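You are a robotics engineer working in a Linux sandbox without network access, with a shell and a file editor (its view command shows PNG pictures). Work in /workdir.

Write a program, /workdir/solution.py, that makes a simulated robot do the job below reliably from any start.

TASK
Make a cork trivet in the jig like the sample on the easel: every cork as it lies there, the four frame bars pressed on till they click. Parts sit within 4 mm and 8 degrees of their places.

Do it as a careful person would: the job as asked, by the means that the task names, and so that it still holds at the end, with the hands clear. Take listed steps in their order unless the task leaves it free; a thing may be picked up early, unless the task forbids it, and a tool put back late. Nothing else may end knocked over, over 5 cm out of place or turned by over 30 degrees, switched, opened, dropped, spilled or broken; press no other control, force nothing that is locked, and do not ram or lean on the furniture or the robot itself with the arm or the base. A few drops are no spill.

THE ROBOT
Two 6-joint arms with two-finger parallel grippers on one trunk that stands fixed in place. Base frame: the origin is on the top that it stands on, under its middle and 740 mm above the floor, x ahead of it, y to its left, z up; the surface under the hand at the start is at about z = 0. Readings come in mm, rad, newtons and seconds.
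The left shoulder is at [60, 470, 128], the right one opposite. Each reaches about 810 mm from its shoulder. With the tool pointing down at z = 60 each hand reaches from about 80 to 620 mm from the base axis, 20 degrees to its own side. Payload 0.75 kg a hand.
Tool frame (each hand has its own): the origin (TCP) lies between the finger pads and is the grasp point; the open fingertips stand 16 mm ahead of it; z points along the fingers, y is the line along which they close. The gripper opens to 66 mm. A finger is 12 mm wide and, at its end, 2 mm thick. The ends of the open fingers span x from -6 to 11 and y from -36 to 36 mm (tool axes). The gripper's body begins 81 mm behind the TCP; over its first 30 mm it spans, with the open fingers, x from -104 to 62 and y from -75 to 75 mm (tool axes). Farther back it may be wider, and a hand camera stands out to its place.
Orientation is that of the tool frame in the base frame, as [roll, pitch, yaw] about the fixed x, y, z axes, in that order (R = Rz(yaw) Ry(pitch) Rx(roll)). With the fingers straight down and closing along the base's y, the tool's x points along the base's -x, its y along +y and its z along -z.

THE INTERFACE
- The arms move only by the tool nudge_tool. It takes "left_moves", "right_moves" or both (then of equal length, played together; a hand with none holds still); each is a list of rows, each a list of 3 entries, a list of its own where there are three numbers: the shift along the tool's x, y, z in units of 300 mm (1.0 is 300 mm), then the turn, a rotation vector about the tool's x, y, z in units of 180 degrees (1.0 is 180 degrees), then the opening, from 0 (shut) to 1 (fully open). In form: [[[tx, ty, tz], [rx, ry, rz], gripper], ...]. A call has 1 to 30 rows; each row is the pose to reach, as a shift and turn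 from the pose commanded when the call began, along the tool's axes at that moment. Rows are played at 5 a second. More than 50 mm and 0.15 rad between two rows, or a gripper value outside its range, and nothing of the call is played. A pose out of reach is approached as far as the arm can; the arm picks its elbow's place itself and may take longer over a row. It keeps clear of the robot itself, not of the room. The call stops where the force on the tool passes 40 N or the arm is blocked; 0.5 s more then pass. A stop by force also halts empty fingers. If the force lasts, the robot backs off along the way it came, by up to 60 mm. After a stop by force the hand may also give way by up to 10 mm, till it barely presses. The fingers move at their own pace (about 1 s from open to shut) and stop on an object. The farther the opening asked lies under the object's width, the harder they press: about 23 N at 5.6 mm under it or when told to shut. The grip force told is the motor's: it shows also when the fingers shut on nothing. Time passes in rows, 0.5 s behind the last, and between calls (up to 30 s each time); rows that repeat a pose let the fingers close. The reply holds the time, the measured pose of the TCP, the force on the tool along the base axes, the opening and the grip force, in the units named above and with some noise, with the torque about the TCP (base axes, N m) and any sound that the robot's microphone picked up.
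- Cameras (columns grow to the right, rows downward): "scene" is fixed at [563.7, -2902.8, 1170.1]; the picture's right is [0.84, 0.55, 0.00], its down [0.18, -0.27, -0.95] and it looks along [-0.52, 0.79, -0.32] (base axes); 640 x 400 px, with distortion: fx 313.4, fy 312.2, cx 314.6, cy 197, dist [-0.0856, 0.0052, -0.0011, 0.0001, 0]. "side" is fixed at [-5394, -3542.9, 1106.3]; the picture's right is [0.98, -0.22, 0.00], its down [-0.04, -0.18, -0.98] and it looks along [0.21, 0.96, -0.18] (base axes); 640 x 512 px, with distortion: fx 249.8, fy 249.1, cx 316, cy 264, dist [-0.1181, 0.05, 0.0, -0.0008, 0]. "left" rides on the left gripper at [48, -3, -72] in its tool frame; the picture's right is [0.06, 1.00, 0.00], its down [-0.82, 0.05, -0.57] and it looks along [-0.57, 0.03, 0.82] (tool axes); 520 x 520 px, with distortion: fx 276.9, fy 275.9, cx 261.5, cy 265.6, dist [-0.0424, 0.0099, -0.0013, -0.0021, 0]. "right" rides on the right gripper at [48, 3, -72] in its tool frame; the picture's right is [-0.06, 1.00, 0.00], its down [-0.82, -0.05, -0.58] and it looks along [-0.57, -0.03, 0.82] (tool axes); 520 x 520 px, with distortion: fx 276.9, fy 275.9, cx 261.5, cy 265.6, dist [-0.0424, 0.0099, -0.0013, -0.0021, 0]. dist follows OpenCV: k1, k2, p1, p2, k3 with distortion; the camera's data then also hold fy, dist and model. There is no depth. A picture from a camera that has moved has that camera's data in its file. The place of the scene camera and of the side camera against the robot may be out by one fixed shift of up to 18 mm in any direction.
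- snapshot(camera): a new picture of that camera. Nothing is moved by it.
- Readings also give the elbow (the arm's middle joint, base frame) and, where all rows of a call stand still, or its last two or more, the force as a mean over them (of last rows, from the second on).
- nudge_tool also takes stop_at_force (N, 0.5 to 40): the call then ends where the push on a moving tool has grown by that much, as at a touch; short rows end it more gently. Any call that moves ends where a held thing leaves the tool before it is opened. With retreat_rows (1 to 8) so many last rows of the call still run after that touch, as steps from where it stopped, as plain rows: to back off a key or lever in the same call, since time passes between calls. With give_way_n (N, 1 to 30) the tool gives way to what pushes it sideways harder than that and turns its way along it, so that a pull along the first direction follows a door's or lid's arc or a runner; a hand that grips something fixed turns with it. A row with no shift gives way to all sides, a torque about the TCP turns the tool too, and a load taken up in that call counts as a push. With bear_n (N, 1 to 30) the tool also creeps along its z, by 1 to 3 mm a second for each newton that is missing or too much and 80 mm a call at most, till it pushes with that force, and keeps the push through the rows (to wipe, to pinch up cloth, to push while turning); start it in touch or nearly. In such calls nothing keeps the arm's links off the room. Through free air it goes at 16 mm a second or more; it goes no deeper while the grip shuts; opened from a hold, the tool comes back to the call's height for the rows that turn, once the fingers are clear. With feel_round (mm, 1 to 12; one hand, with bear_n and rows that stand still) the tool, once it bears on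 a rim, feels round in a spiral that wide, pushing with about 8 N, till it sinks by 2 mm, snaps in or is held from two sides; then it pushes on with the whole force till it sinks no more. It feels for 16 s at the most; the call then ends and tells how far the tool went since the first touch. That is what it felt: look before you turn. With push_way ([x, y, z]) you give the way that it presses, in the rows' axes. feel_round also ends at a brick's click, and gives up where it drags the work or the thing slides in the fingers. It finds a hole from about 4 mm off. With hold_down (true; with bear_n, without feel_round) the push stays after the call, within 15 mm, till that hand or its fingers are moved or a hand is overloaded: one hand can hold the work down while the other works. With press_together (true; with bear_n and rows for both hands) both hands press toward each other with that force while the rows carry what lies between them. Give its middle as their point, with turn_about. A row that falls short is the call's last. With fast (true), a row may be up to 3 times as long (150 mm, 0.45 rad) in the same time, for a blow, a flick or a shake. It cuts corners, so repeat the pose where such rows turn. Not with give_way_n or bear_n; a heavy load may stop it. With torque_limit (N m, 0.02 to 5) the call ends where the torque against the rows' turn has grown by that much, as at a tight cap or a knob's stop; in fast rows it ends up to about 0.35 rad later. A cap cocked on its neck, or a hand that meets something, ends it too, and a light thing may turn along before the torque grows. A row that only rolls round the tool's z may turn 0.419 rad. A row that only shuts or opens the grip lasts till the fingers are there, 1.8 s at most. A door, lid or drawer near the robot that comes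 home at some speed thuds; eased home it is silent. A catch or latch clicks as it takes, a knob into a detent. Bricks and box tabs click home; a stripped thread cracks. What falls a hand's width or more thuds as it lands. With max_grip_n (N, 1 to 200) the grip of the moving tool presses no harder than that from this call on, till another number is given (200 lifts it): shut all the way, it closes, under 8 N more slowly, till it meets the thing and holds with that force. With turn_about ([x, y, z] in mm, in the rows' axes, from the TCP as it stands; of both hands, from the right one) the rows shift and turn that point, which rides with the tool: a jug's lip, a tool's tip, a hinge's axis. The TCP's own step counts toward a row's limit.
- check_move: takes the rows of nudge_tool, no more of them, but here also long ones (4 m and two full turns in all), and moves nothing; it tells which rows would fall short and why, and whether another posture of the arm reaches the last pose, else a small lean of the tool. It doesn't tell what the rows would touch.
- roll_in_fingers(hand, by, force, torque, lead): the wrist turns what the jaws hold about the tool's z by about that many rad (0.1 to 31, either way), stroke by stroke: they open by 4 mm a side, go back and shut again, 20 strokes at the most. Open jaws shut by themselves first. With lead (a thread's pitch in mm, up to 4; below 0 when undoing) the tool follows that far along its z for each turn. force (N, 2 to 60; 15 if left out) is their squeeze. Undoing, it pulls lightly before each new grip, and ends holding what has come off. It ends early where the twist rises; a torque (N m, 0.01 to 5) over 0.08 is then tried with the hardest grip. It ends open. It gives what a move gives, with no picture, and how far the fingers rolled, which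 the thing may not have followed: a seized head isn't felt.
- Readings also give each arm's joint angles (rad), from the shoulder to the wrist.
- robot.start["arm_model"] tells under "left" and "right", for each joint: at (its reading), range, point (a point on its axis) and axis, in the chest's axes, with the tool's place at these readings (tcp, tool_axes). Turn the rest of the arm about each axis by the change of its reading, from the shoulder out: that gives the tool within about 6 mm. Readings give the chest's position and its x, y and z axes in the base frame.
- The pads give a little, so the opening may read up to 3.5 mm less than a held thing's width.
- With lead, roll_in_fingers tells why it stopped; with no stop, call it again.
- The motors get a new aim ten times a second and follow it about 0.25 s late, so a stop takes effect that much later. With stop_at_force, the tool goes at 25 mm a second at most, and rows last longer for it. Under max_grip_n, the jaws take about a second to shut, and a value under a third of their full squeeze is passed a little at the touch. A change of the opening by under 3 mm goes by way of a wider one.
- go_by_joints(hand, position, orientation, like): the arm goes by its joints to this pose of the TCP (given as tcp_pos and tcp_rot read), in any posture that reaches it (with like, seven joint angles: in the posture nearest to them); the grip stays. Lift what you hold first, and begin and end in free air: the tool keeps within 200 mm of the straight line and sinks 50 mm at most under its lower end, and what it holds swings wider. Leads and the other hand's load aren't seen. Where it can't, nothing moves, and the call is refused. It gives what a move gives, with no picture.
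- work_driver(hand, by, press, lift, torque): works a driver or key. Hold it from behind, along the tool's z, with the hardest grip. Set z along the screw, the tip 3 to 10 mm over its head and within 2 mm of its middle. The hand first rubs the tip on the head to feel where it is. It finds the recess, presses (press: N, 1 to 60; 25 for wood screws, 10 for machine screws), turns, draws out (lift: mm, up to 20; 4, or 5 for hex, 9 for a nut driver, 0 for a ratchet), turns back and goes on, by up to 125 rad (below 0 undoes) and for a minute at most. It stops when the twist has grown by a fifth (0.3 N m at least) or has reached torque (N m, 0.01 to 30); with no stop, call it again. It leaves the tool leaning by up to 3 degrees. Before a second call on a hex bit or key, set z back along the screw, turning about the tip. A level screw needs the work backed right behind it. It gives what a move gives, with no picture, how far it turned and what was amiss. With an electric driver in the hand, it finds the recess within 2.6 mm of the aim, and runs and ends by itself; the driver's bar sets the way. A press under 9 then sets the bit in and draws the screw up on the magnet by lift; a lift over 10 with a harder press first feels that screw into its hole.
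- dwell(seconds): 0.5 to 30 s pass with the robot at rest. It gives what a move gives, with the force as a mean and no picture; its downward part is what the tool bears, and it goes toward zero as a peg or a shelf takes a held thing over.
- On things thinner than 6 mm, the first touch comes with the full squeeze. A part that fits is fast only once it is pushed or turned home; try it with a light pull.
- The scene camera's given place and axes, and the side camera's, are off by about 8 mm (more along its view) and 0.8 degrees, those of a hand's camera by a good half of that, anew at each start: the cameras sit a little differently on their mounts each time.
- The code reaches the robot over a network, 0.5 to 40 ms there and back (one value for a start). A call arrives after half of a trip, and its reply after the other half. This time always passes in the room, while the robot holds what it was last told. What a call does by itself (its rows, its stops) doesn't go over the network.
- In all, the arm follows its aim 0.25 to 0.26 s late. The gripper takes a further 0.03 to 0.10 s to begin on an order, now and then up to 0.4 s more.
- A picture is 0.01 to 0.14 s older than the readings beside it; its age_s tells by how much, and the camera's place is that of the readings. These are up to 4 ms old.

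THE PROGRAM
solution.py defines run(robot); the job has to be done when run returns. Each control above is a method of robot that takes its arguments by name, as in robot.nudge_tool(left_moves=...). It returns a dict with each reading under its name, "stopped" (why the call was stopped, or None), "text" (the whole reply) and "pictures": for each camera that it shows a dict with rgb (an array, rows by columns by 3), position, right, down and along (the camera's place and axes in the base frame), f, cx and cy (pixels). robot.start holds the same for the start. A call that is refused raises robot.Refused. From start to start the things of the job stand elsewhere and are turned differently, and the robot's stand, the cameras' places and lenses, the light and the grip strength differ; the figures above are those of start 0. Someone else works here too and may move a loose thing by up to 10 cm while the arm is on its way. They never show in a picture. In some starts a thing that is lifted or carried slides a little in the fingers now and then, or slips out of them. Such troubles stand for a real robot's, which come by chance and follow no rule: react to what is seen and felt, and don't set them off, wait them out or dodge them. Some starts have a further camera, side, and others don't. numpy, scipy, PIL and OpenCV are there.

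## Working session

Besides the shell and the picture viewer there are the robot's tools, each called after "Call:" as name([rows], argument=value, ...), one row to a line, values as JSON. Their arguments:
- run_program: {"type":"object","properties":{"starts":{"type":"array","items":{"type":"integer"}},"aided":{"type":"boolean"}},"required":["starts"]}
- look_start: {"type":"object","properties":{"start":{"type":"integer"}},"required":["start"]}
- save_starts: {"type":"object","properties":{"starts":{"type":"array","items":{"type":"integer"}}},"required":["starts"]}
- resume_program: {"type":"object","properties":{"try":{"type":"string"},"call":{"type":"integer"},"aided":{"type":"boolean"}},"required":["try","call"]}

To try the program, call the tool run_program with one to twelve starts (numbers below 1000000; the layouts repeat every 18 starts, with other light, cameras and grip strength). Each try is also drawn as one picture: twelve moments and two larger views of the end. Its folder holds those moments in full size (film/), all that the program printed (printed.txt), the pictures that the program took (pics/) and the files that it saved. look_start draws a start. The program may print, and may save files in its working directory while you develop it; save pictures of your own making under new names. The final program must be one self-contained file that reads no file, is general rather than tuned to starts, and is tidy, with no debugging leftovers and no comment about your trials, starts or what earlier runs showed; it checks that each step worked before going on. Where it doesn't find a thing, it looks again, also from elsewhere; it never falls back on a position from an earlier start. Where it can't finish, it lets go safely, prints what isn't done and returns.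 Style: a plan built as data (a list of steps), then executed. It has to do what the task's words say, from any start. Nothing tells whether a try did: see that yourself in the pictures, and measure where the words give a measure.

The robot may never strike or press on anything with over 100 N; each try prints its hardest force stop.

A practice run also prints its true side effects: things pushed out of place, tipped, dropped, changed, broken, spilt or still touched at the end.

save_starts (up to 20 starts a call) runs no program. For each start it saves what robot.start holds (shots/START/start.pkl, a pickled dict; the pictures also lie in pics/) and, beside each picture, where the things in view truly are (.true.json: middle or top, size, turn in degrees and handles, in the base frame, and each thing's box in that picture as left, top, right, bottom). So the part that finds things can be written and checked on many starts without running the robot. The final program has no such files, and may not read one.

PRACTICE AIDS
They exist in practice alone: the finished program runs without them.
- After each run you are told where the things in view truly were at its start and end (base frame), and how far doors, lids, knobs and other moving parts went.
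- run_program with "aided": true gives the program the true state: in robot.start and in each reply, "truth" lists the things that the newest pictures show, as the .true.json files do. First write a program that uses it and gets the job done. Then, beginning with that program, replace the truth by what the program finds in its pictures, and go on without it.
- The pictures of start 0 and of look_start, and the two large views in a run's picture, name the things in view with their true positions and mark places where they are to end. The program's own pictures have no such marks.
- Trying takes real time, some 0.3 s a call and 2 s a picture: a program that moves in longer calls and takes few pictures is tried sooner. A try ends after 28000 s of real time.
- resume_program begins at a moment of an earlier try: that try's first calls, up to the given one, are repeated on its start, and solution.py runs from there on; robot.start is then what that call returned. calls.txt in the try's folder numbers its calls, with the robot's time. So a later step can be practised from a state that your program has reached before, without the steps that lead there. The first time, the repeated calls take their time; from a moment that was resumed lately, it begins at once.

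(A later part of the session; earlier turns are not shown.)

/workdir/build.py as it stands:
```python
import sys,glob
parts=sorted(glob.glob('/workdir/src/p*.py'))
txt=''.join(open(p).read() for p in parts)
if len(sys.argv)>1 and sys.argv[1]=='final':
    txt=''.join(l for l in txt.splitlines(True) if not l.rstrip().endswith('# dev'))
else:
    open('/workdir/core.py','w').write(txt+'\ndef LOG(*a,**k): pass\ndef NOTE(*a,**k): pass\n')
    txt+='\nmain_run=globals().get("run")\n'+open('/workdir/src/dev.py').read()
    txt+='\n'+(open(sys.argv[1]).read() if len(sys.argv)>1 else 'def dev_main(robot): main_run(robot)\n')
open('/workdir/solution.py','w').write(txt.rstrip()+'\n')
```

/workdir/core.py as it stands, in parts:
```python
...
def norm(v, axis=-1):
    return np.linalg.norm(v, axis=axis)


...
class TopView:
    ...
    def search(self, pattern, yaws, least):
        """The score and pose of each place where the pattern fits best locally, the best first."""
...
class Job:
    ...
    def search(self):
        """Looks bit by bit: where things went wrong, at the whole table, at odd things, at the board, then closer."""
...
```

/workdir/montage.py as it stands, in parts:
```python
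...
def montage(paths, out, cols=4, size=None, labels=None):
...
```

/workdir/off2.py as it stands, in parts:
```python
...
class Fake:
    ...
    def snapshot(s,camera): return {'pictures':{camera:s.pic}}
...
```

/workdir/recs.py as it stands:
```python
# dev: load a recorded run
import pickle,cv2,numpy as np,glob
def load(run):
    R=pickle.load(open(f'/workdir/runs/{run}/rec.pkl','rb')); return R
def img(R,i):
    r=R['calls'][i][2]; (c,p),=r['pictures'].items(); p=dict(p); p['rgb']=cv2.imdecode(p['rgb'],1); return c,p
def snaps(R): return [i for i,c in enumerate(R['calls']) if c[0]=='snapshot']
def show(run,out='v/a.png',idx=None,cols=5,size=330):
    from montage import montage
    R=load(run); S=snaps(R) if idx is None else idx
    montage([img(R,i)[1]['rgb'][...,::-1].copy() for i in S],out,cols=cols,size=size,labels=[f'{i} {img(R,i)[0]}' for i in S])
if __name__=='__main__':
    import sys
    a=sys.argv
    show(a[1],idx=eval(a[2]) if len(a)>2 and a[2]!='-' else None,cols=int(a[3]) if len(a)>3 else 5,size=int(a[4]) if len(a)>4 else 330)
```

View /workdir/runs/034_start1066/film.png

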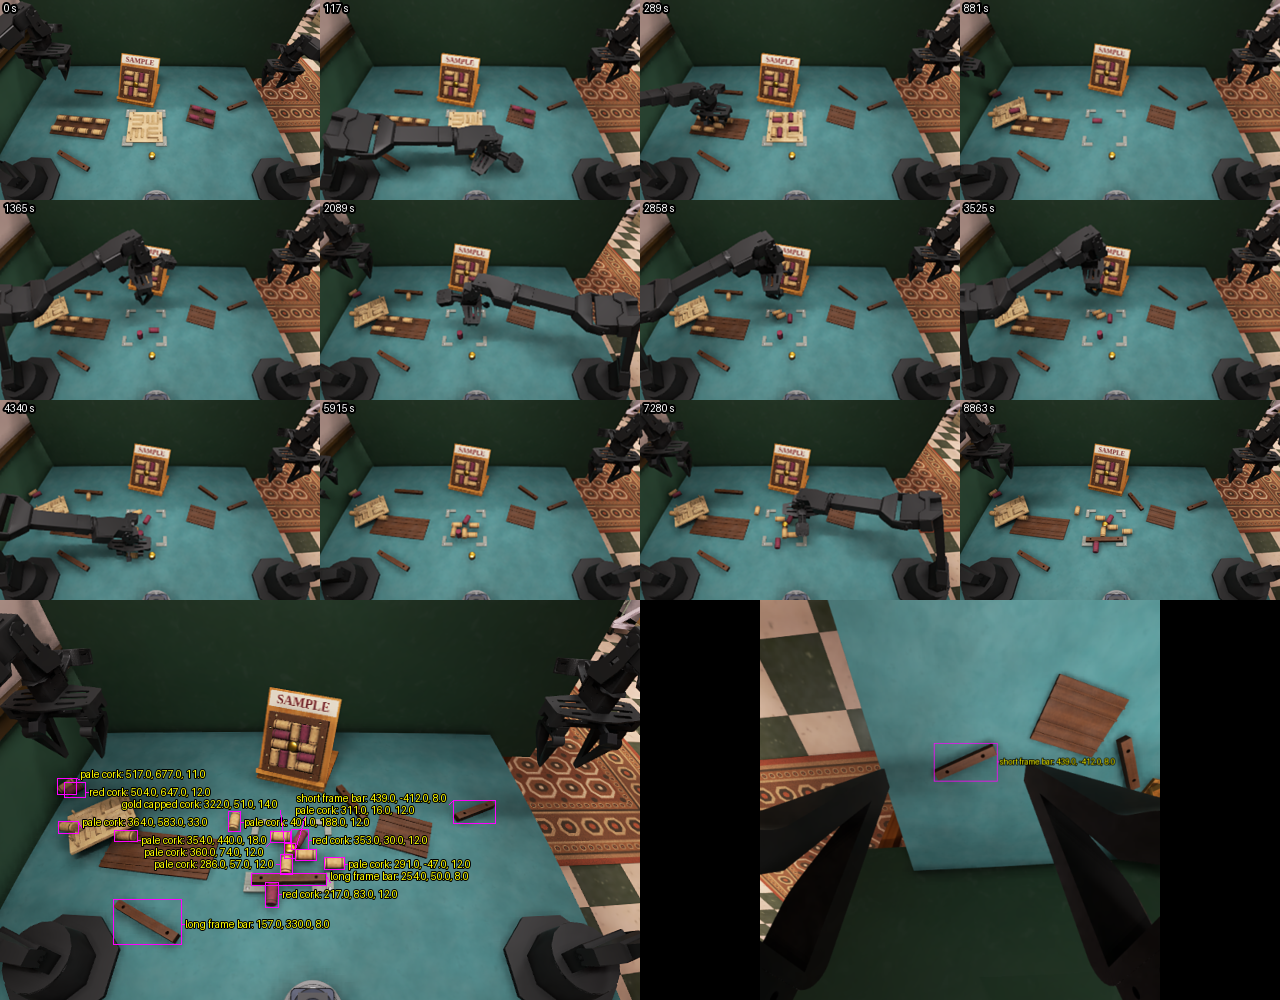

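```bash
cd /workdir; ls runs/034_start1066/pics | sed -n 1,6p; awk '$2>270 && $2<380' runs/034_start1066/calls.txt | awk '{printf "%s:%s:%s ", $1,$2,substr($4,1,4)}'; echo; ls runs/034_start1066/pics | grep png | sed -n 55,95p | tr '\n' ' '; cat montage.py
```

```text
000_left.json
000_left.png
000_right.json
000_right.png
000_scene.json
000_scene.png
184:270.7:nudg 185:270.8:snap 186:272.1:nudg 187:272.1:snap 188:273.1:nudg 189:274.8:nudg 190:275.9:nudg 191:277.4:nudg 192:278.5:nudg 193:279.4:nudg 194:279.4:snap 195:282.7:nudg 196:282.7:snap 197:284.1:nudg 198:284.1:snap 199:285.9:nudg 200:287.8:nudg 201:289.3:nudg 202:292.4:nudg 203:292.4:snap 204:293.8:nudg 205:293.8:snap 206:294.7:nudg 207:296.4:nudg 208:302.1:nudg 209:303.7:nudg 210:304.8:nudg 211:305.9:nudg 212:305.9:snap 213:307.3:nudg 214:307.3:snap 215:310.7:nudg 216:310.7:snap 217:315.9:nudg 218:317.0:nudg 219:317.0:snap 220:317.8:nudg 221:322.7:nudg 222:323.6:nudg 223:323.6:snap 224:329.4:nudg 225:329.4:snap 226:332.8:nudg 227:332.8:snap 228:337.9:nudg 229:339.0:nudg 230:339.0:snap 231:344.1:nudg 232:344.1:snap 233:347.5:nudg 234:347.5:snap 235:352.7:nudg 236:353.8:nudg 237:353.8:snap 238:357.2:nudg 239:357.2:snap 240:360.6:nudg 241:360.6:snap 242:365.7:nudg 243:366.8:nudg 244:366.8:snap 245:370.2:nudg 246:370.2:snap 247:373.6:nudg 248:373.6:snap 249:378.9:nudg 
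1058_right.png 105_right.png 1060_right.png 1063_right.png 1066_right.png 1069_right.png 1072_right.png 1075_left.png 1077_left.png 1082_left.png 1084_left.png 108_right.png 1091_left.png 1093_left.png 1095_left.png 1098_left.png 1102_left.png 1104_left.png 1106_left.png 1109_left.png 1112_left.png 1114_left.png 1117_left.png 1119_left.png 1121_left.png 1123_left.png 1126_left.png 1129_left.png 1131_left.png 1133_left.png 1135_left.png 1138_left.png 1141_left.png 1143_left.png 1145_left.png 1148_right.png 1150_right.png 1152_right.png 1155_left.png 1157_left.png 1159_left.png import sys, cv2, numpy as np
def montage(paths, out, cols=4, size=None, labels=None):
    ims=[cv2.imread(p) if isinstance(p,str) else p for p in paths]
    if size: ims=[cv2.resize(i,(size,int(size*i.shape[0]/i.shape[1])),interpolation=cv2.INTER_AREA if size<i.shape[1] else cv2.INTER_CUBIC) for i in ims]
    h=max(i.shape[0] for i in ims); w=max(i.shape[1] for i in ims)
    rows=(len(ims)+cols-1)//cols
    M=np.zeros((rows*h,cols*w,3),np.uint8)
    for k,i in enumerate(ims):
        i=i.copy()
        if labels: cv2.putText(i,str(labels[k]),(4,16),0,0.5,(0,255,255),1)
        M[k//cols*h:k//cols*h+i.shape[0],k%cols*w:k%cols*w+i.shape[1]]=i
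    cv2.imwrite(out,M)
```

```bash
cd /workdir; cat > fp.py <<'E'
# dev: montage of the pictures of an unaided run between two call numbers
import sys,glob,os
from montage import montage
run,a,b=sys.argv[1],int(sys.argv[2]),int(sys.argv[3]); cols=int(sys.argv[4]) if len(sys.argv)>4 else 5; size=int(sys.argv[5]) if len(sys.argv)>5 else 360
P=sorted((int(os.path.basename(p).split('_')[0]),p) for p in glob.glob(f'/workdir/runs/{run}/pics/*.png'))
P=[(i,p) for i,p in P if a<=i<=b]
montage([p for i,p in P],'v/a.png',cols=cols,size=size,labels=[os.path.basename(p)[:-4] for i,p in P])
E
python fp.py 034_start1066 194 237 4 430
```

```text
(no output)
```

View /workdir/v/a.png

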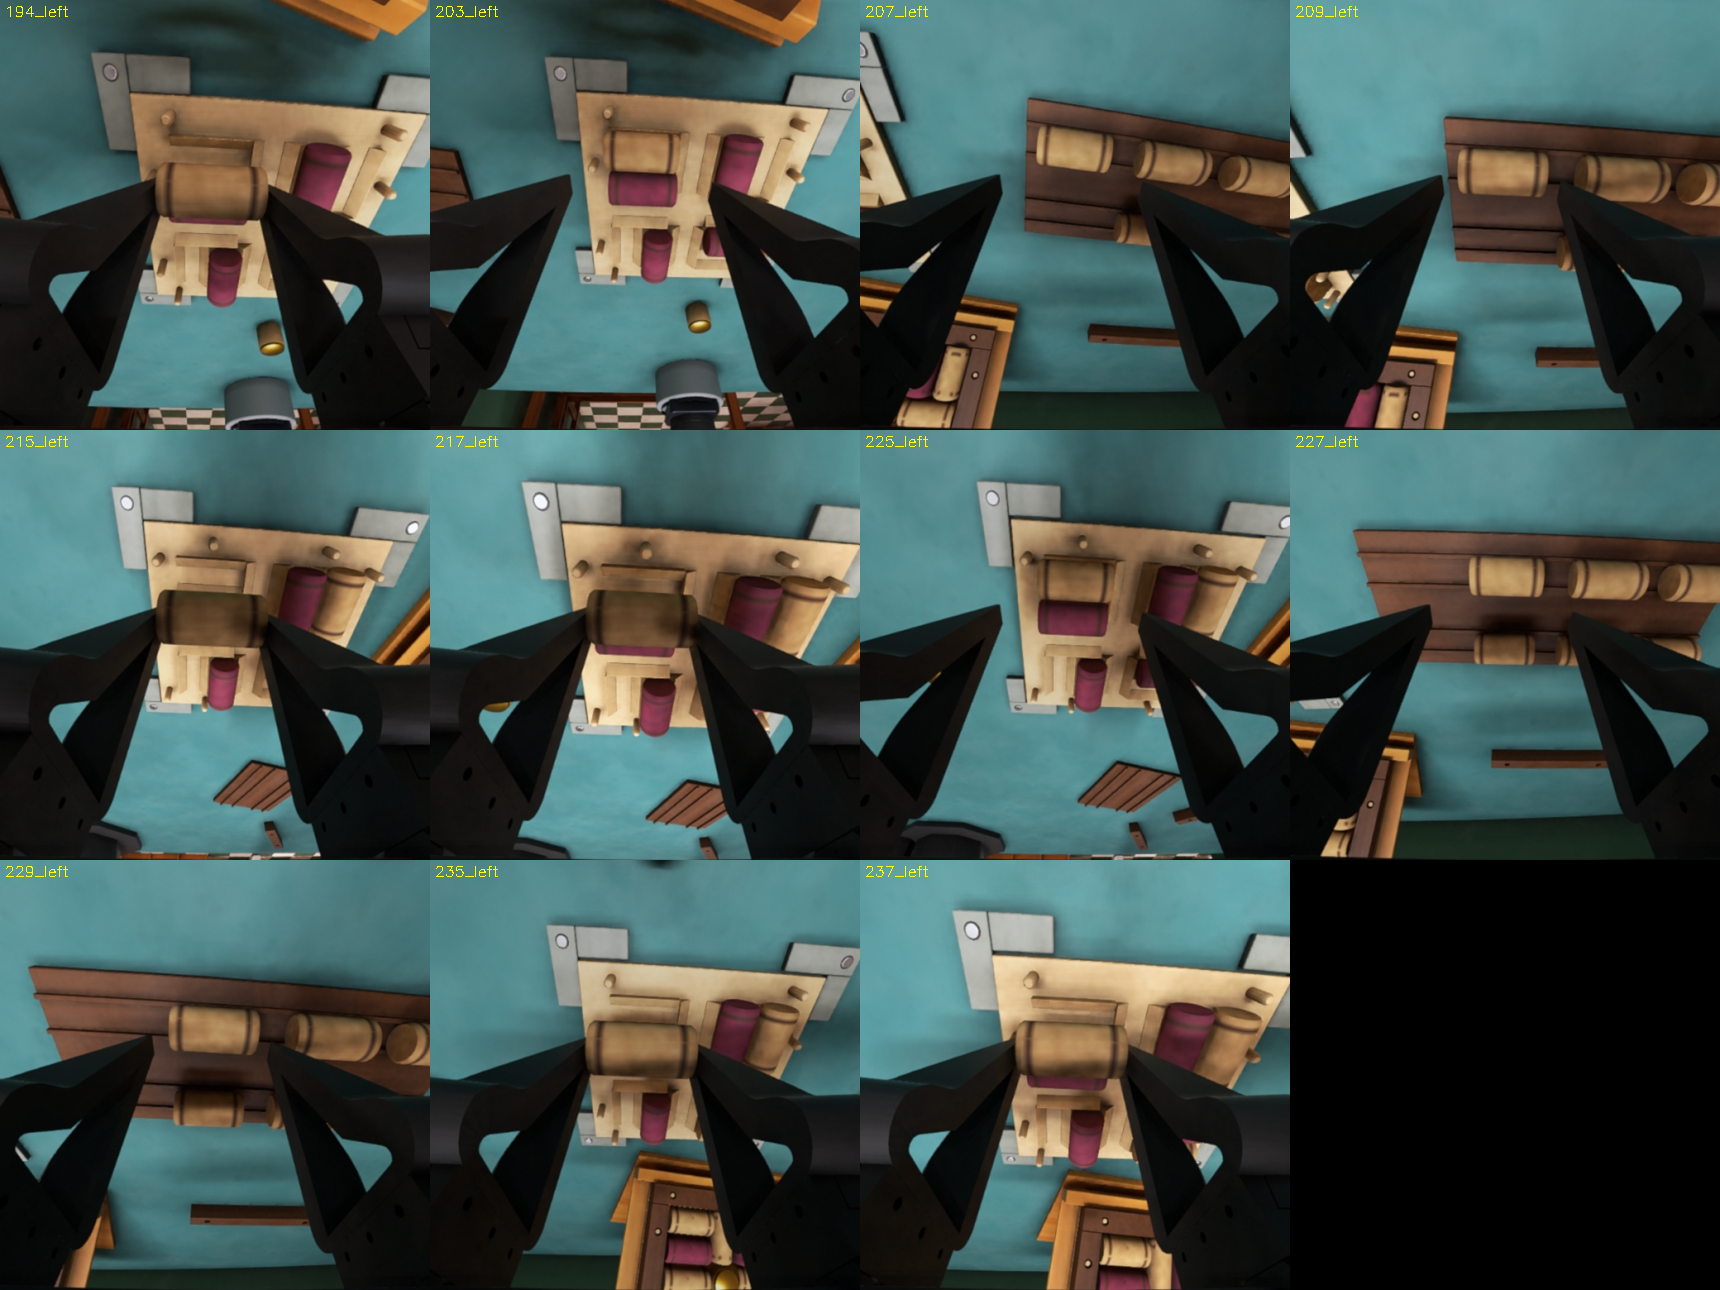

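```bash
cd /workdir; python fp.py 034_start1066 238 268 4 430; sed -n 196,216p runs/034_start1066/calls.txt | tr '\n' ';'
```

```text
196 282.7 s snapshot;197 284.1 s nudge_tool;198 284.1 s snapshot;199 285.9 s nudge_tool;200 287.8 s nudge_tool;201 289.3 s nudge_tool;202 292.4 s nudge_tool;203 292.4 s snapshot;204 293.8 s nudge_tool;205 293.8 s snapshot;206 294.7 s nudge_tool;207 296.4 s nudge_tool;208 302.1 s nudge_tool;209 303.7 s nudge_tool;210 304.8 s nudge_tool;211 305.9 s nudge_tool;212 305.9 s snapshot;213 307.3 s nudge_tool;214 307.3 s snapshot;215 310.7 s nudge_tool;216 310.7 s snapshot;
```

View /workdir/v/a.png

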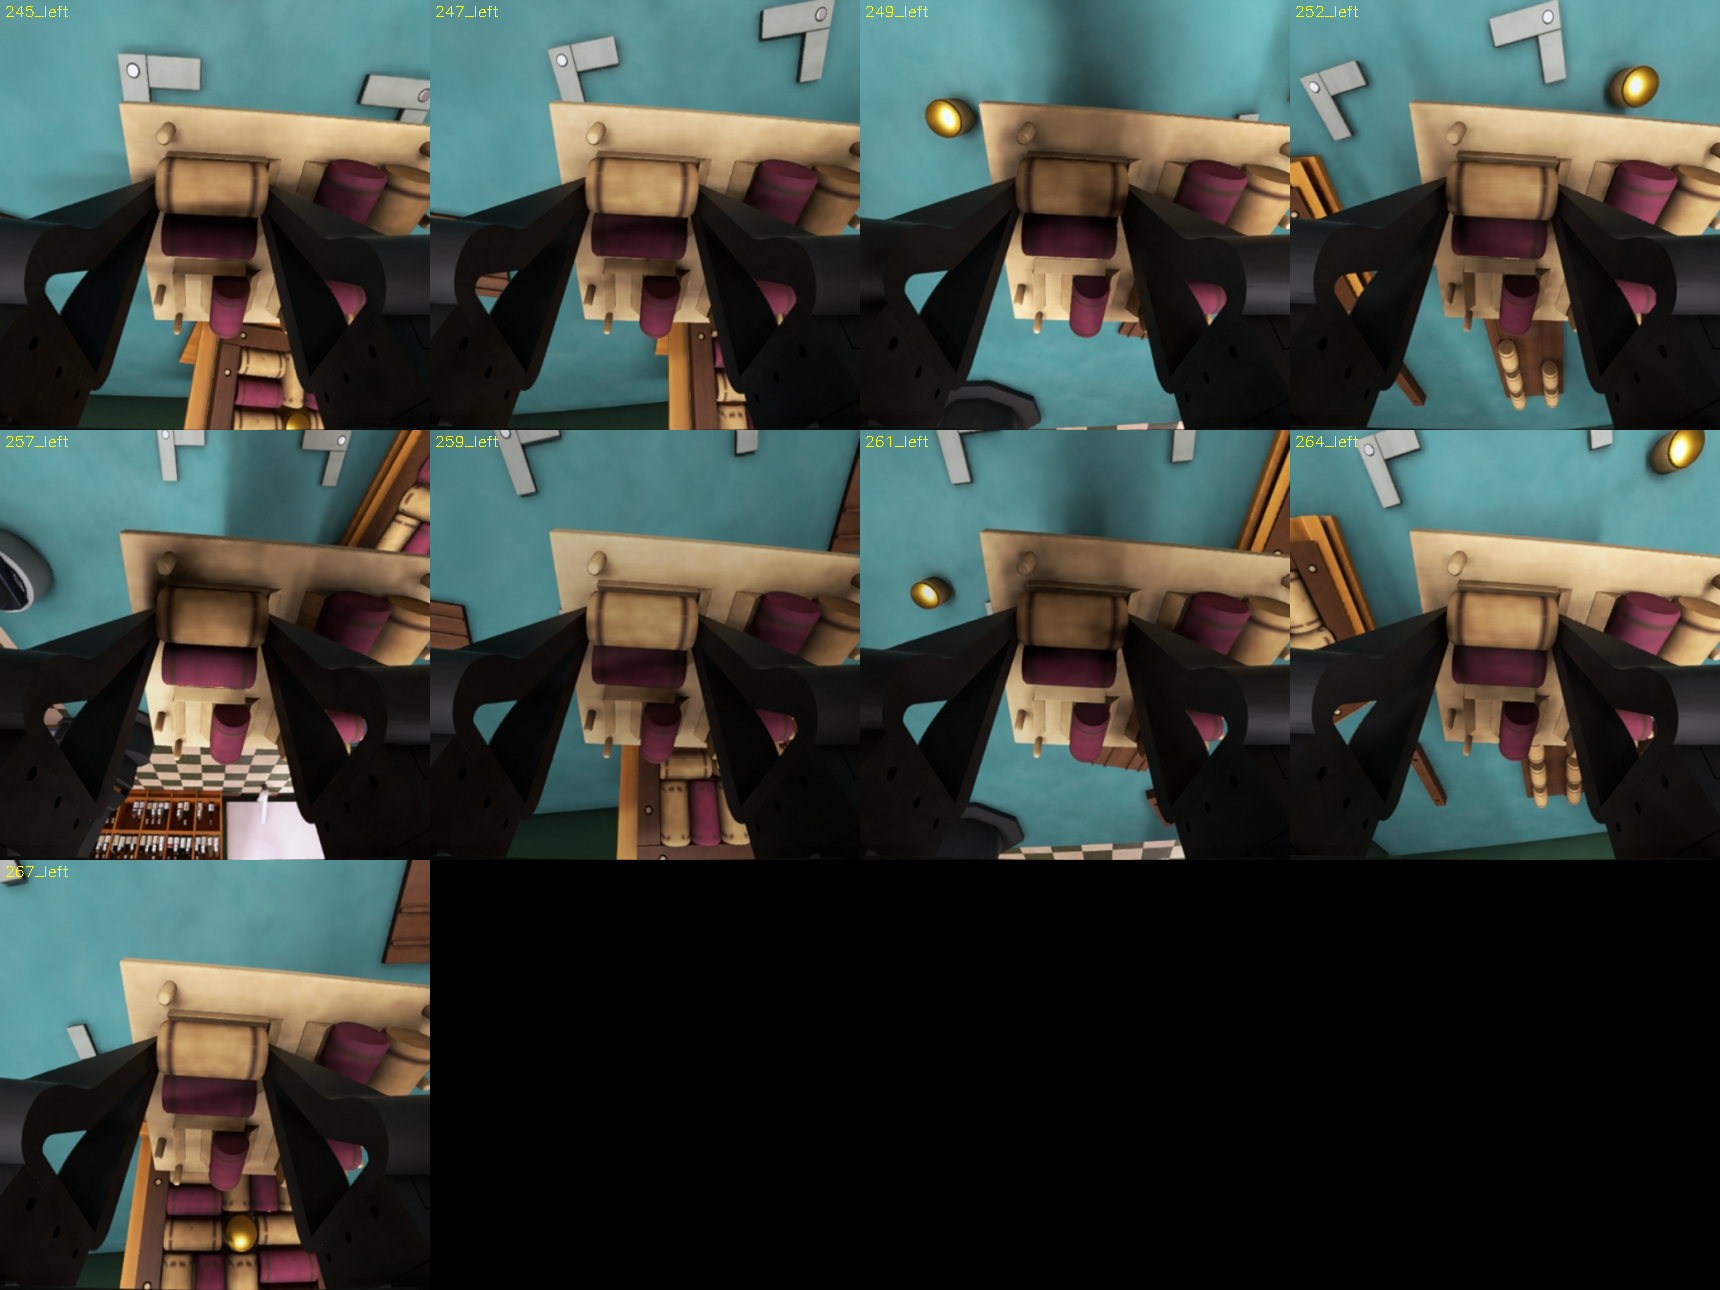

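```bash
cd /workdir; cat > g1.py <<'E'
import glob,os,numpy as np,re
from recs import load
rows=[]
for d in sorted(glob.glob('runs/02[78]_*')+glob.glob('runs/03[0-3]_*')):
    if not os.path.exists(d+'/rec.pkl'): continue
    run=os.path.basename(d); R=load(run); C=R['calls']; log=open(d+'/log.txt').read().splitlines()
    step=''; held=None
    for l in log:
        if ' STEP ' in l: step=l.split('STEP ')[1]
        m=re.match(r'\[(\d+) \d+s\]\s+down \[(.*)\]',l)
        if m:
            i=int(m[1]); dn=np.array(m[2].split(),float)
            if i+3>=len(C) or C[i+1][0]!='nudge_tool' or isinstance(C[i+1][2],tuple): continue
            side=list(C[i+1][1])[0][:-6]
            op=[C[i+k][2][side+'_opening'] for k in range(3)]
            mv=np.subtract(C[i+1][2][side+'_tcp_pos'],C[i][2][side+'_tcp_pos'])
            rows.append((run,i,step,dn,op,C[i+1][2]['clock']-C[i][2]['clock'],np.linalg.norm(mv),C[i+1][2][side+'_finger_force']))
for key in ('middle','outer','inner','gold'):
    r=[x for x in rows if key in x[2]]
    print(key,len(r),'dz',np.percentile([x[3][2] for x in r],[0,5,50,95,100]).round(1),'open',np.percentile([x[4][1] for x in r],[0,1,5,50,100]).round(1),'t',np.percentile([x[5] for x in r],[50,95,99,100]).round(1),'moved',np.percentile([x[6] for x in r],[50,95,99,100]).round(1),'grip',np.percentile([x[4][0] for x in r],[0,50,100]).round(1))
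for x in sorted([x for x in rows if 'gold' not in x[2]],key=lambda x:x[4][1])[:10]: print(x[0],x[1],x[2][11:45],x[3],x[4],round(x[5],1),round(x[6],1),x[7])
E
python g1.py
cat > d11.py <<'E'
def dev_main(robot):
    s=robot.start
    def tell(tag,r): print(tag,r['clock'],r['left_tcp_pos'],r['left_tcp_rot'],'open',r['left_opening'],'ff',r['left_finger_force'],'F',r['left_ft_force'])
    tell('start',s)
    r=robot.snapshot(camera='left')
    r=robot.nudge_tool(left_moves=[[[0,0,0],[0,0,0],49/66]]*2); tell('open',r)
    r=robot.snapshot(camera='left')
    print([(t.get('name'),t.get('middle')) for t in r.get('truth',[])][:16])
    o=r['left_opening']
    r=robot.nudge_tool(left_moves=[[[0,0,0],[0,0,0],(o-0.5)/66]]*2); tell('ease',r)
    for k in range(5):
        r=robot.nudge_tool(left_moves=[[[0,0,-2/300],[0,0,0],(o-0.5)/66],[[0,0,-4/300],[0,0,0],(o-0.5)/66]]); tell('rise',r)
        r=robot.nudge_tool(left_moves=[[[0,0,0],[0,0,0],49/66]]*2); tell('open',r)
        op=r['left_opening']
        r=robot.snapshot(camera='left')
        if op>47.5: break
        r=robot.nudge_tool(left_moves=[[[0,0,0],[0,0,0],(o-0.5)/66]]*2); tell('ease',r)
E
python build.py d11.py
```

```text
middle 144 dz [-1.5 -0.2  0.8  2.   3.2] open [48.3 48.4 48.6 48.8 49.5] t [1.2 1.8 2.  2. ] moved [1.3 3.4 4.7 5. ] grip [42.5 42.9 44. ]
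outer 144 dz [-1.3 -0.7  0.6  2.2  3.2] open [46.5 48.4 48.6 48.9 49.5] t [1.3 2.  2.  2. ] moved [1.  2.9 3.8 4.8] grip [42.3 42.8 43.4]
inner 144 dz [-1.  -0.4  0.8  1.8  2.6] open [48.5 48.5 48.6 48.9 49.3] t [1.3 2.  2.3 2.4] moved [0.9 3.6 4.9 5.2] grip [42.4 42.9 43.3]
gold 36 dz [1.8 2.1 3.3 4.6 5.4] open [30.3 30.4 30.5 31.2 31.5] t [1.2 1.6 1.6 1.6] moved [1.3 3.8 4.4 4.6] grip [23.  23.4 24.1]
032_start372 158 outer cork of the near left quarte [-0.27  1.21 -0.72] [42.8, 46.5, 48.7] 1.2 0.5 0.0
027_start15 195 outer cork of the near right quart [0.34 0.06 1.49] [42.6, 48.3, 48.3] 1.1 1.1 0.0
028_start39 57 middle cork of the far left quarte [0.37 0.31 0.59] [43.4, 48.3, 48.3] 1.1 1.5 0.0
028_start16 57 middle cork of the far left quarte [-0.11  0.94 -0.23] [42.7, 48.4, 48.4] 2.0 0.9 0.2
028_start39 97 middle cork of the near right quar [-0.12 -0.13  1.29] [42.9, 48.5, 48.9] 1.6 0.7 0.1
028_start96 147 middle cork of the far right quart [ 0.22 -0.65  1.25] [42.9, 48.5, 48.5] 1.1 0.6 0.0
028_start96 290 inner cork of the near right quart [1.37 0.08 2.05] [42.8, 48.5, 48.5] 1.1 3.7 0.0
030_start134 58 middle cork of the far left quarte [0.37 1.07 1.43] [42.6, 48.5, 48.5] 1.0 3.5 0.0
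030_start191 118 middle cork of the far right quart [ 0.35 -0.06  0.91] [43.0, 48.5, 48.5] 1.1 2.0 0.1
031_start115 168 outer cork of the near left quarte [-0.    0.31  0.78] [42.8, 48.5, 48.5] 1.7 0.5 0.0
```

Call:
resume_program(try="034_start1066", call=207, aided=true)

```text
start 1066: the program ran to its end; ended at 302 s after 3 calls; force stops 0; side effects: wv cork8 is still touched; wv board is still touched; picture: runs/035_start1066/film.png
truly, at the start (base frame, mm): pale cork middle [336.0, 251.0, 18.0], turned -5.0 degrees; red cork middle [393.0, -254.0, 18.0], turned -20.0 degrees; pale cork middle [342.0, 315.0, 18.0], turned -5.0 degrees; pale cork middle [348.0, 378.0, 18.0], turned -5.0 degrees; red cork middle [414.0, -194.0, 18.0], turned -20.0 degrees; pale cork middle [353.0, 442.0, 18.0], turned -5.0 degrees; pale cork middle [280.0, 256.0, 18.0], turned -5.0 degrees; red cork middle [340.0, -235.0, 18.0], turned -20.0 degrees; pale cork middle [286.0, 320.0, 18.0], turned -5.0 degrees; pale cork middle [292.0, 383.0, 18.0], turned -5.0 degrees; red cork middle [361.0, -175.0, 18.0], turned -20.0 degrees; pale cork middle [298.0, 447.0, 18.0], turned -5.0 degrees; gold capped cork middle [181.0, 17.0, 14.0], turned 7.0 degrees; long frame bar middle [157.0, 330.0, 8.0], turned -115.0 degrees; long frame bar middle [526.0, 364.0, 8.0], turned -96.0 degrees; short frame bar middle [439.0, -412.0, 8.0], turned -158.0 degrees
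truly, at the end (base frame, mm): pale cork middle [368.0, 87.0, 20.0], turned 180.0 degrees; red cork middle [359.0, 26.0, 20.0], turned 90.0 degrees; pale cork middle [340.0, 315.0, 18.0], turned -5.0 degrees; pale cork middle [346.0, 379.0, 18.0], turned -5.0 degrees; red cork middle [281.0, 71.0, 20.0], turned 90.0 degrees; pale cork middle [352.0, 443.0, 18.0], turned -5.0 degrees; pale cork middle [282.0, 96.0, 20.0], turned -90.0 degrees; red cork middle [299.0, 11.0, 20.0], turned 180.0 degrees; pale cork middle [274.0, 11.0, 20.0], turned 0.0 degrees; pale cork middle [291.0, 384.0, 18.0], turned -5.0 degrees; red cork middle [343.0, 85.0, 20.0], turned 0.0 degrees; pale cork middle [297.0, 448.0, 18.0], turned -5.0 degrees; gold capped cork middle [181.0, 17.0, 14.0], turned 7.0 degrees; long frame bar middle [157.0, 330.0, 8.0], turned -115.0 degrees; long frame bar middle [526.0, 364.0, 8.0], turned -96.0 degrees; short frame bar middle [439.0, -412.0, 8.0], turned -158.0 degrees
start 296.4 [274.5, 3.6, 31.2] [-3.072, -0.037, -3.135] open 42.8 ff 30.9 F [3.1, -8.2, 12.7]
open 302.2 [274.5, 4.1, 31.2] [-3.073, -0.036, -3.131] open 44.3 ff 0.1 F [-1.3, 0.5, 10.5]
[('pale cork', None), ('red cork', None), ('pale cork', None), ('pale cork', None), ('red cork', None), ('pale cork', None), ('pale cork', None), ('red cork', None), ('pale cork', None), ('pale cork', None), ('red cork', None), ('pale cork', None), ('gold capped cork', None), ('long frame bar', None), ('long frame bar', None), ('short frame bar', None)]
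Traceback (most recent call last):
  File "solution.py", line 2111, in run
    try: dev_main(REC)
         ~~~~~~~~^^^^^
  File "solution.py", line 2123, in dev_main
    o=r['left_opening']
      ~^^^^^^^^^^^^^^^^
KeyError: 'left_opening'
```

```bash
cd /workdir; cat > d11.py <<'E'
def dev_main(robot):
    s=robot.start
    def tell(tag,r): print(tag,r['clock'],r['left_tcp_pos'],'open',r['left_opening'],'ff',r['left_finger_force'],'F',r['left_ft_force'])
    def board():
        r=robot.snapshot(camera='left'); print('   ',[{k:v for k,v in t.items() if k not in('box','size')} for t in r.get('truth',[]) if 'board' in t['name']])
    tell('start',s); board()
    r=robot.nudge_tool(left_moves=[[[0,0,0],[0,0,0],49/66]]*2); tell('open',r)
    o=r['left_opening']; board()
    for k in range(6):
        r=robot.nudge_tool(left_moves=[[[0,0,0],[0,0,0],44/66]]*2); tell('ease',r)
        r=robot.nudge_tool(left_moves=[[[0,0,-2/300],[0,0,0],44/66],[[0,0,-(4 if k else 12)/300],[0,0,0],44/66]]); tell('rise',r)
        board()
        r=robot.nudge_tool(left_moves=[[[0,0,0],[0,0,0],49/66]]*2); tell('open',r)
        if r['left_opening']>47.5: break
    r=robot.nudge_tool(left_moves=[[[0,0,-k*5/300],[0,0,0],49/66] for k in range(1,8)]); tell('up',r); board()
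E
python build.py d11.py
```

```text
(no output)
```

Call:
resume_program(try="034_start1066", call=207, aided=true)

```text
start 1066: the program ran to its end; ended at 349 s after 29 calls; force stops 0; side effects: none; picture: runs/036_start1066/film.png
truly, at the start (base frame, mm): pale cork middle [336.0, 251.0, 18.0], turned -5.0 degrees; red cork middle [393.0, -254.0, 18.0], turned -20.0 degrees; pale cork middle [342.0, 315.0, 18.0], turned -5.0 degrees; pale cork middle [348.0, 378.0, 18.0], turned -5.0 degrees; red cork middle [414.0, -194.0, 18.0], turned -20.0 degrees; pale cork middle [353.0, 442.0, 18.0], turned -5.0 degrees; pale cork middle [280.0, 256.0, 18.0], turned -5.0 degrees; red cork middle [340.0, -235.0, 18.0], turned -20.0 degrees; pale cork middle [286.0, 320.0, 18.0], turned -5.0 degrees; pale cork middle [292.0, 383.0, 18.0], turned -5.0 degrees; red cork middle [361.0, -175.0, 18.0], turned -20.0 degrees; pale cork middle [298.0, 447.0, 18.0], turned -5.0 degrees; gold capped cork middle [181.0, 17.0, 14.0], turned 7.0 degrees; long frame bar middle [157.0, 330.0, 8.0], turned -115.0 degrees; long frame bar middle [526.0, 364.0, 8.0], turned -96.0 degrees; short frame bar middle [439.0, -412.0, 8.0], turned -158.0 degrees
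truly, at the end (base frame, mm): pale cork middle [367.0, 89.0, 20.0], turned 179.0 degrees; red cork middle [357.0, 28.0, 20.0], turned 90.0 degrees; pale cork middle [340.0, 315.0, 18.0], turned -5.0 degrees; pale cork middle [346.0, 379.0, 18.0], turned -5.0 degrees; red cork middle [280.0, 74.0, 20.0], turned 90.0 degrees; pale cork middle [352.0, 443.0, 18.0], turned -5.0 degrees; pale cork middle [281.0, 99.0, 20.0], turned -90.0 degrees; red cork middle [298.0, 14.0, 20.0], turned 180.0 degrees; pale cork middle [272.0, 15.0, 20.0], turned 0.0 degrees; pale cork middle [291.0, 384.0, 18.0], turned -5.0 degrees; red cork middle [343.0, 88.0, 20.0], turned 0.0 degrees; pale cork middle [297.0, 448.0, 18.0], turned -5.0 degrees; gold capped cork middle [181.0, 17.0, 14.0], turned 7.0 degrees; long frame bar middle [157.0, 330.0, 8.0], turned -115.0 degrees; long frame bar middle [526.0, 364.0, 8.0], turned -96.0 degrees; short frame bar middle [439.0, -412.0, 8.0], turned -158.0 degrees
start 296.4 [274.5, 3.6, 31.2] open 42.8 ff 30.9 F [3.1, -8.2, 12.7]
    []
open 302.2 [274.5, 4.1, 31.2] open 44.3 ff 0.1 F [-1.3, 0.5, 10.5]
    []
ease 303.1 [274.4, 4.1, 31.2] open 44.3 ff 0.1 F [-3.5, 4.5, 8.8]
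rise 304.0 [273.9, 5.5, 32.3] open 44.3 ff 0.0 F [-2.6, 0.6, -1.1]
    []
open 309.7 [273.9, 5.5, 32.4] open 44.3 ff 0.1 F [-2.3, 1.1, -3.5]
ease 311.1 [273.9, 5.5, 32.4] open 44.1 ff 0.1 F [-3.9, 2.6, -2.7]
rise 312.6 [273.7, 5.5, 34.2] open 44.1 ff 0.2 F [-1.6, 0.9, -3.2]
    []
open 318.3 [273.7, 5.5, 34.2] open 44.1 ff 0.1 F [3.5, -7.3, -2.0]
ease 319.2 [273.6, 5.5, 34.2] open 44.1 ff 0.0 F [-1.7, -0.2, -2.6]
rise 320.7 [273.4, 5.5, 34.6] open 44.1 ff 0.1 F [-3.1, 3.4, -7.5]
    []
open 326.4 [273.4, 5.7, 35.0] open 44.1 ff 0.0 F [0.5, -3.9, -4.1]
ease 327.8 [273.2, 5.7, 35.2] open 44.1 ff 0.0 F [-0.3, 0.5, -5.3]
rise 329.3 [273.1, 5.7, 36.2] open 43.8 ff 0.1 F [1.5, -5.9, -7.7]
    []
open 335.1 [273.2, 5.6, 37.0] open 44.3 ff 0.1 F [2.4, -7.6, -7.6]
ease 336.5 [273.2, 5.6, 37.1] open 44.0 ff 0.0 F [1.6, -7.2, -7.3]
rise 337.4 [273.0, 5.7, 37.5] open 44.0 ff 0.0 F [-0.6, -2.5, -9.8]
    []
open 343.1 [272.6, 5.8, 39.6] open 44.0 ff 0.0 F [2.6, -6.0, -7.9]
ease 344.6 [272.8, 8.0, 40.7] open 44.4 ff 1.5 F [2.8, -8.1, 0.5]
rise 345.5 [272.7, 8.4, 41.0] open 44.7 ff 2.3 F [1.3, -4.0, -6.2]
    []
open 346.6 [273.7, 9.5, 41.2] open 48.4 ff 0.1 F [4.9, -12.5, -4.0]
up 348.6 [274.5, 11.2, 70.3] open 48.4 ff 0.0 F [-0.4, 0.9, -8.7]
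    []
```

```bash
cd /workdir; python - <<'E'
from recs import *
from montage import montage
R=load('036_start1066'); S=snaps(R)
ims=[cv2.resize(img(R,i)[1]['rgb'][...,::-1][110:350,130:400].copy(),None,fx=3,fy=3,interpolation=cv2.INTER_CUBIC) for i in (S[0],S[1],S[-2],S[-1])]
ims=[np.clip(255*(i/255.)**0.7,0,255).astype(np.uint8) for i in ims]
montage(ims,'v/a.png',cols=2)
E
```

```text
(no output)
```

View /workdir/v/a.png

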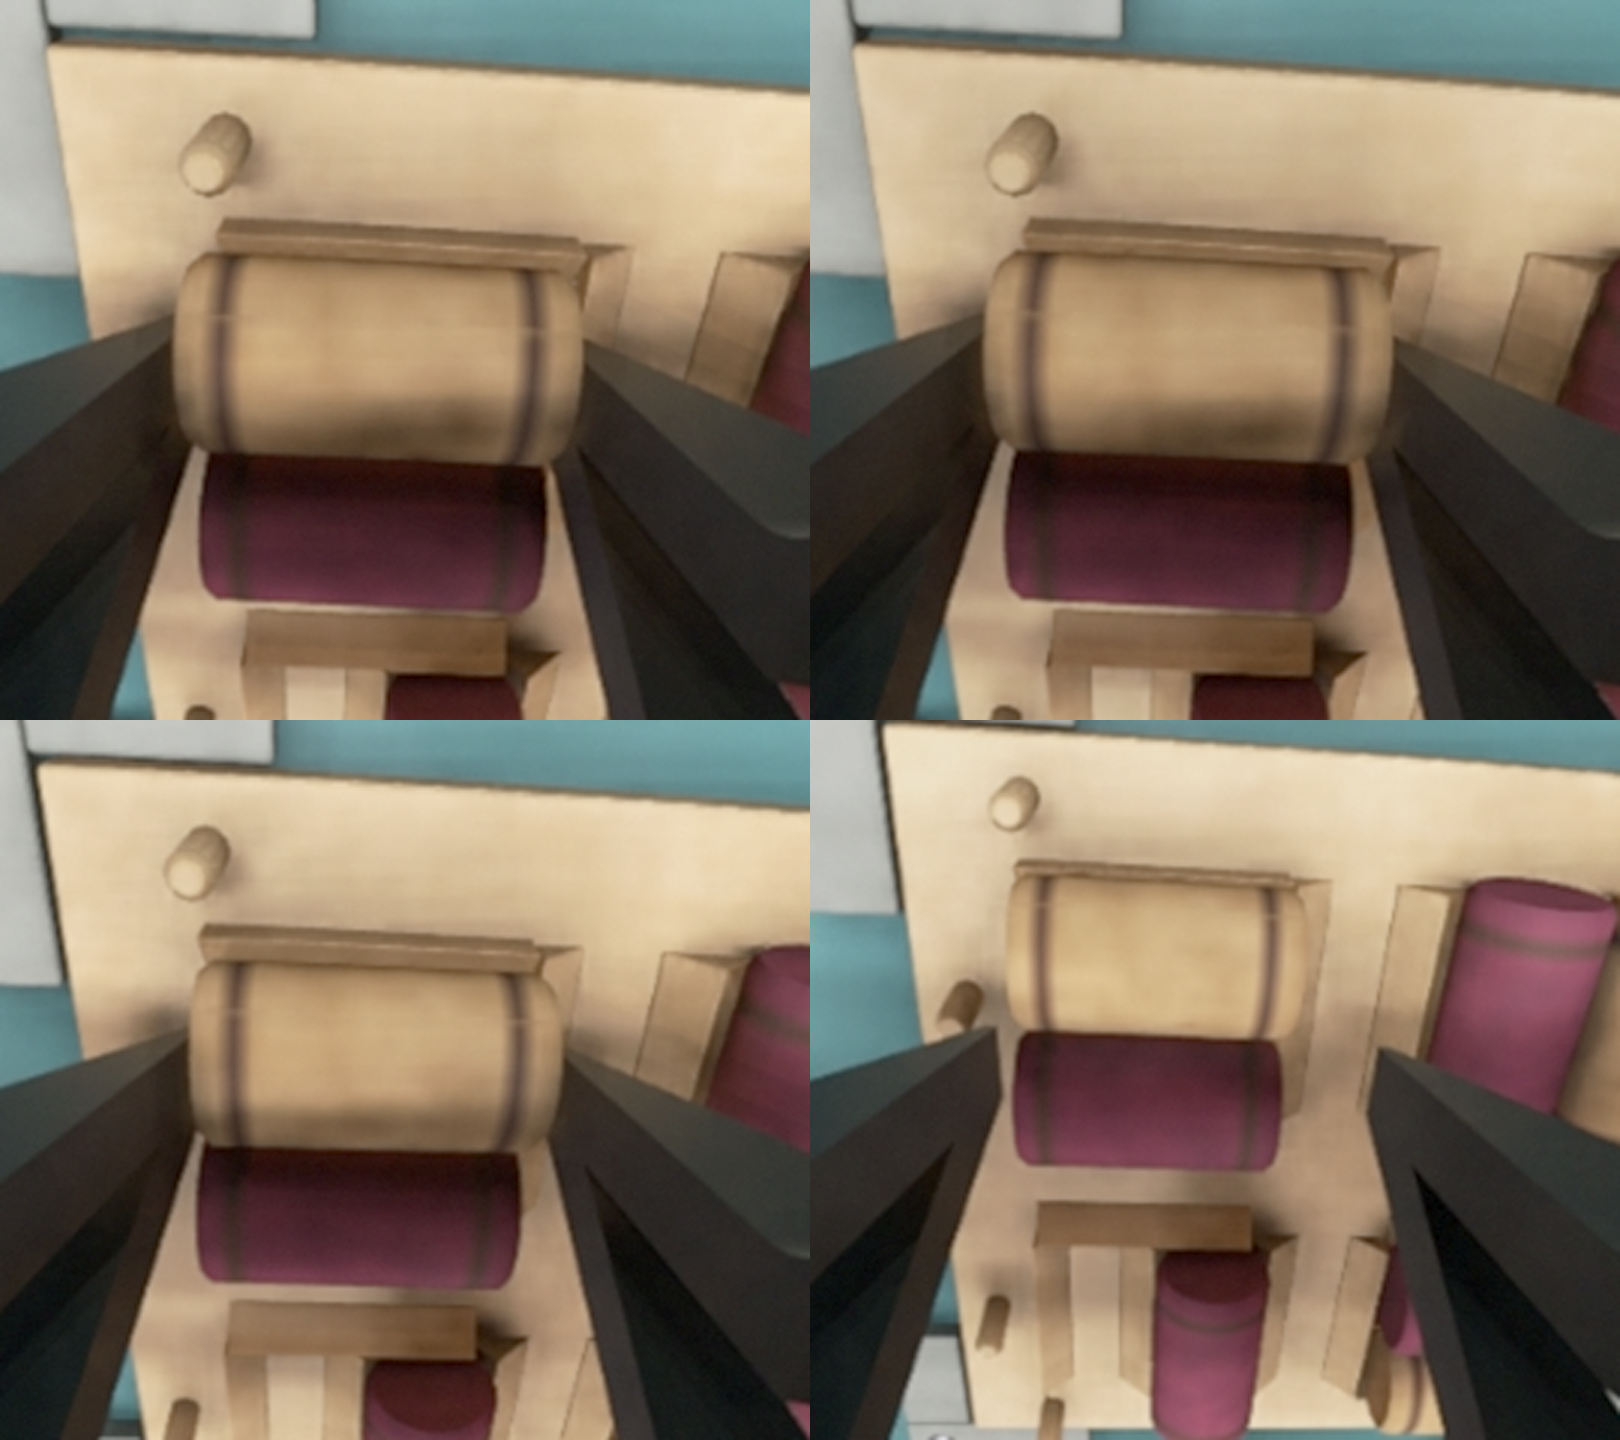

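```bash
cd /workdir; cat > g2.py <<'E'
import glob,os,numpy as np,re,collections
from recs import load
D=collections.defaultdict(list); B=collections.defaultdict(list); H=[]; T=[]; Sx=[]
for d in sorted(glob.glob('runs/02[78]_*')+glob.glob('runs/03[0-3]_*')):
    if not os.path.exists(d+'/rec.pkl'): continue
    run=os.path.basename(d); R=load(run); C=R['calls']; last={}
    for i,(n,kw,r) in enumerate(C):
        if n!='nudge_tool' or isinstance(r,tuple): continue
        k=list(kw)[0]; side=k[:-6]; rows=kw[k]; o=r[side+'_opening']
        if all(np.abs(x[0]+x[1]).max()<1e-9 for x in rows) and side in last:
            c=rows[-1][2]*66
            if c>last[side]+1.5: D[round(c) if round(c) in(23,31,49,66,35) else -1].append((round(o-c,1),run,i))
        last[side]=o
    log=open(d+'/log.txt').read().splitlines(); T.append((sum('TROUBLE' in l for l in log),run,int(re.findall(r'(\d+)s\]',log[-1])[0])))
    step=''
    for l in log:
        if ' STEP ' in l: step=l.split('STEP ')[1].split()[0]
        m=re.search(r'  board (\d+) (\d+)',l)
        if m: B[step].append(int(m[1])+int(m[2]))
        m=re.search(r'sits laying the (\w+).*\[(.*)\]',l)
        if m and step=='laying': Sx.append(np.array(m[2].split(),float)[:3])
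    H+=[n['guess'][:3,3] for n in R['notes'] if n['tag']=='held' and n['kind'] in('pale','red')][1::2]
for k,v in D.items(): print(k,len(v),np.percentile([x[0] for x in v],[0,1,5,50,100]),sorted(v)[:4])
for k,v in B.items(): print(k,len(v),np.percentile(v,[0,0.5,2,10,50]))
print('held',np.percentile(H,[0,5,50,95,100],axis=0).round(1).T)
print('sits',np.percentile(Sx,[0,5,50,95,100],axis=0).round(1).T)
print(sorted(T)[-8:])
E
python g2.py
```

```text
49 449 [-2.5 -0.5 -0.4 -0.1  0.5] [(-2.5, '032_start372', 159), (-0.7, '027_start15', 196), (-0.7, '028_start39', 58), (-0.6, '028_start16', 58)]
31 36 [-0.7  -0.63 -0.5   0.2   0.5 ] [(-0.7, '032_start372', 302), (-0.5, '030_start153', 305), (-0.5, '033_start393', 314), (-0.4, '027_start13', 309)]
23 169 [-1.1 -0.9 -0.6 -0.1  0.3] [(-1.1, '031_start248', 389), (-0.9, '028_start20', 412), (-0.9, '033_start470', 339), (-0.8, '033_start393', 444)]
laying 1336 [20.  24.  30.7 42.  85. ]
standing 109 [ 55.    59.32  66.32  78.   110.  ]
checking 1349 [ 66.    72.48  77.    91.8  128.  ]
setting 2183 [  0.     5.91  21.    60.   121.  ]
pressing 123 [50.   58.54 66.   72.   88.  ]
held [[-2.6 -1.4 -0.   0.8  3.3]
 [-0.7 -0.3 -0.1  0.   0.3]
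 [-6.3 -4.3 -3.  -2.2 -0.4]]
sits [[-0.5 -0.3 -0.   0.2  0.5]
 [-1.4  0.   1.2  2.5  5.9]
 [-1.3 -1.1 -0.7 -0.1  0.1]]
[(4, '030_start191', 1518), (4, '031_start115', 980), (5, '027_start16', 3369), (6, '030_start134', 895), (6, '031_start153', 1590), (6, '031_start210', 1108), (6, '031_start229', 1031), (8, '030_start153', 1914)]
```

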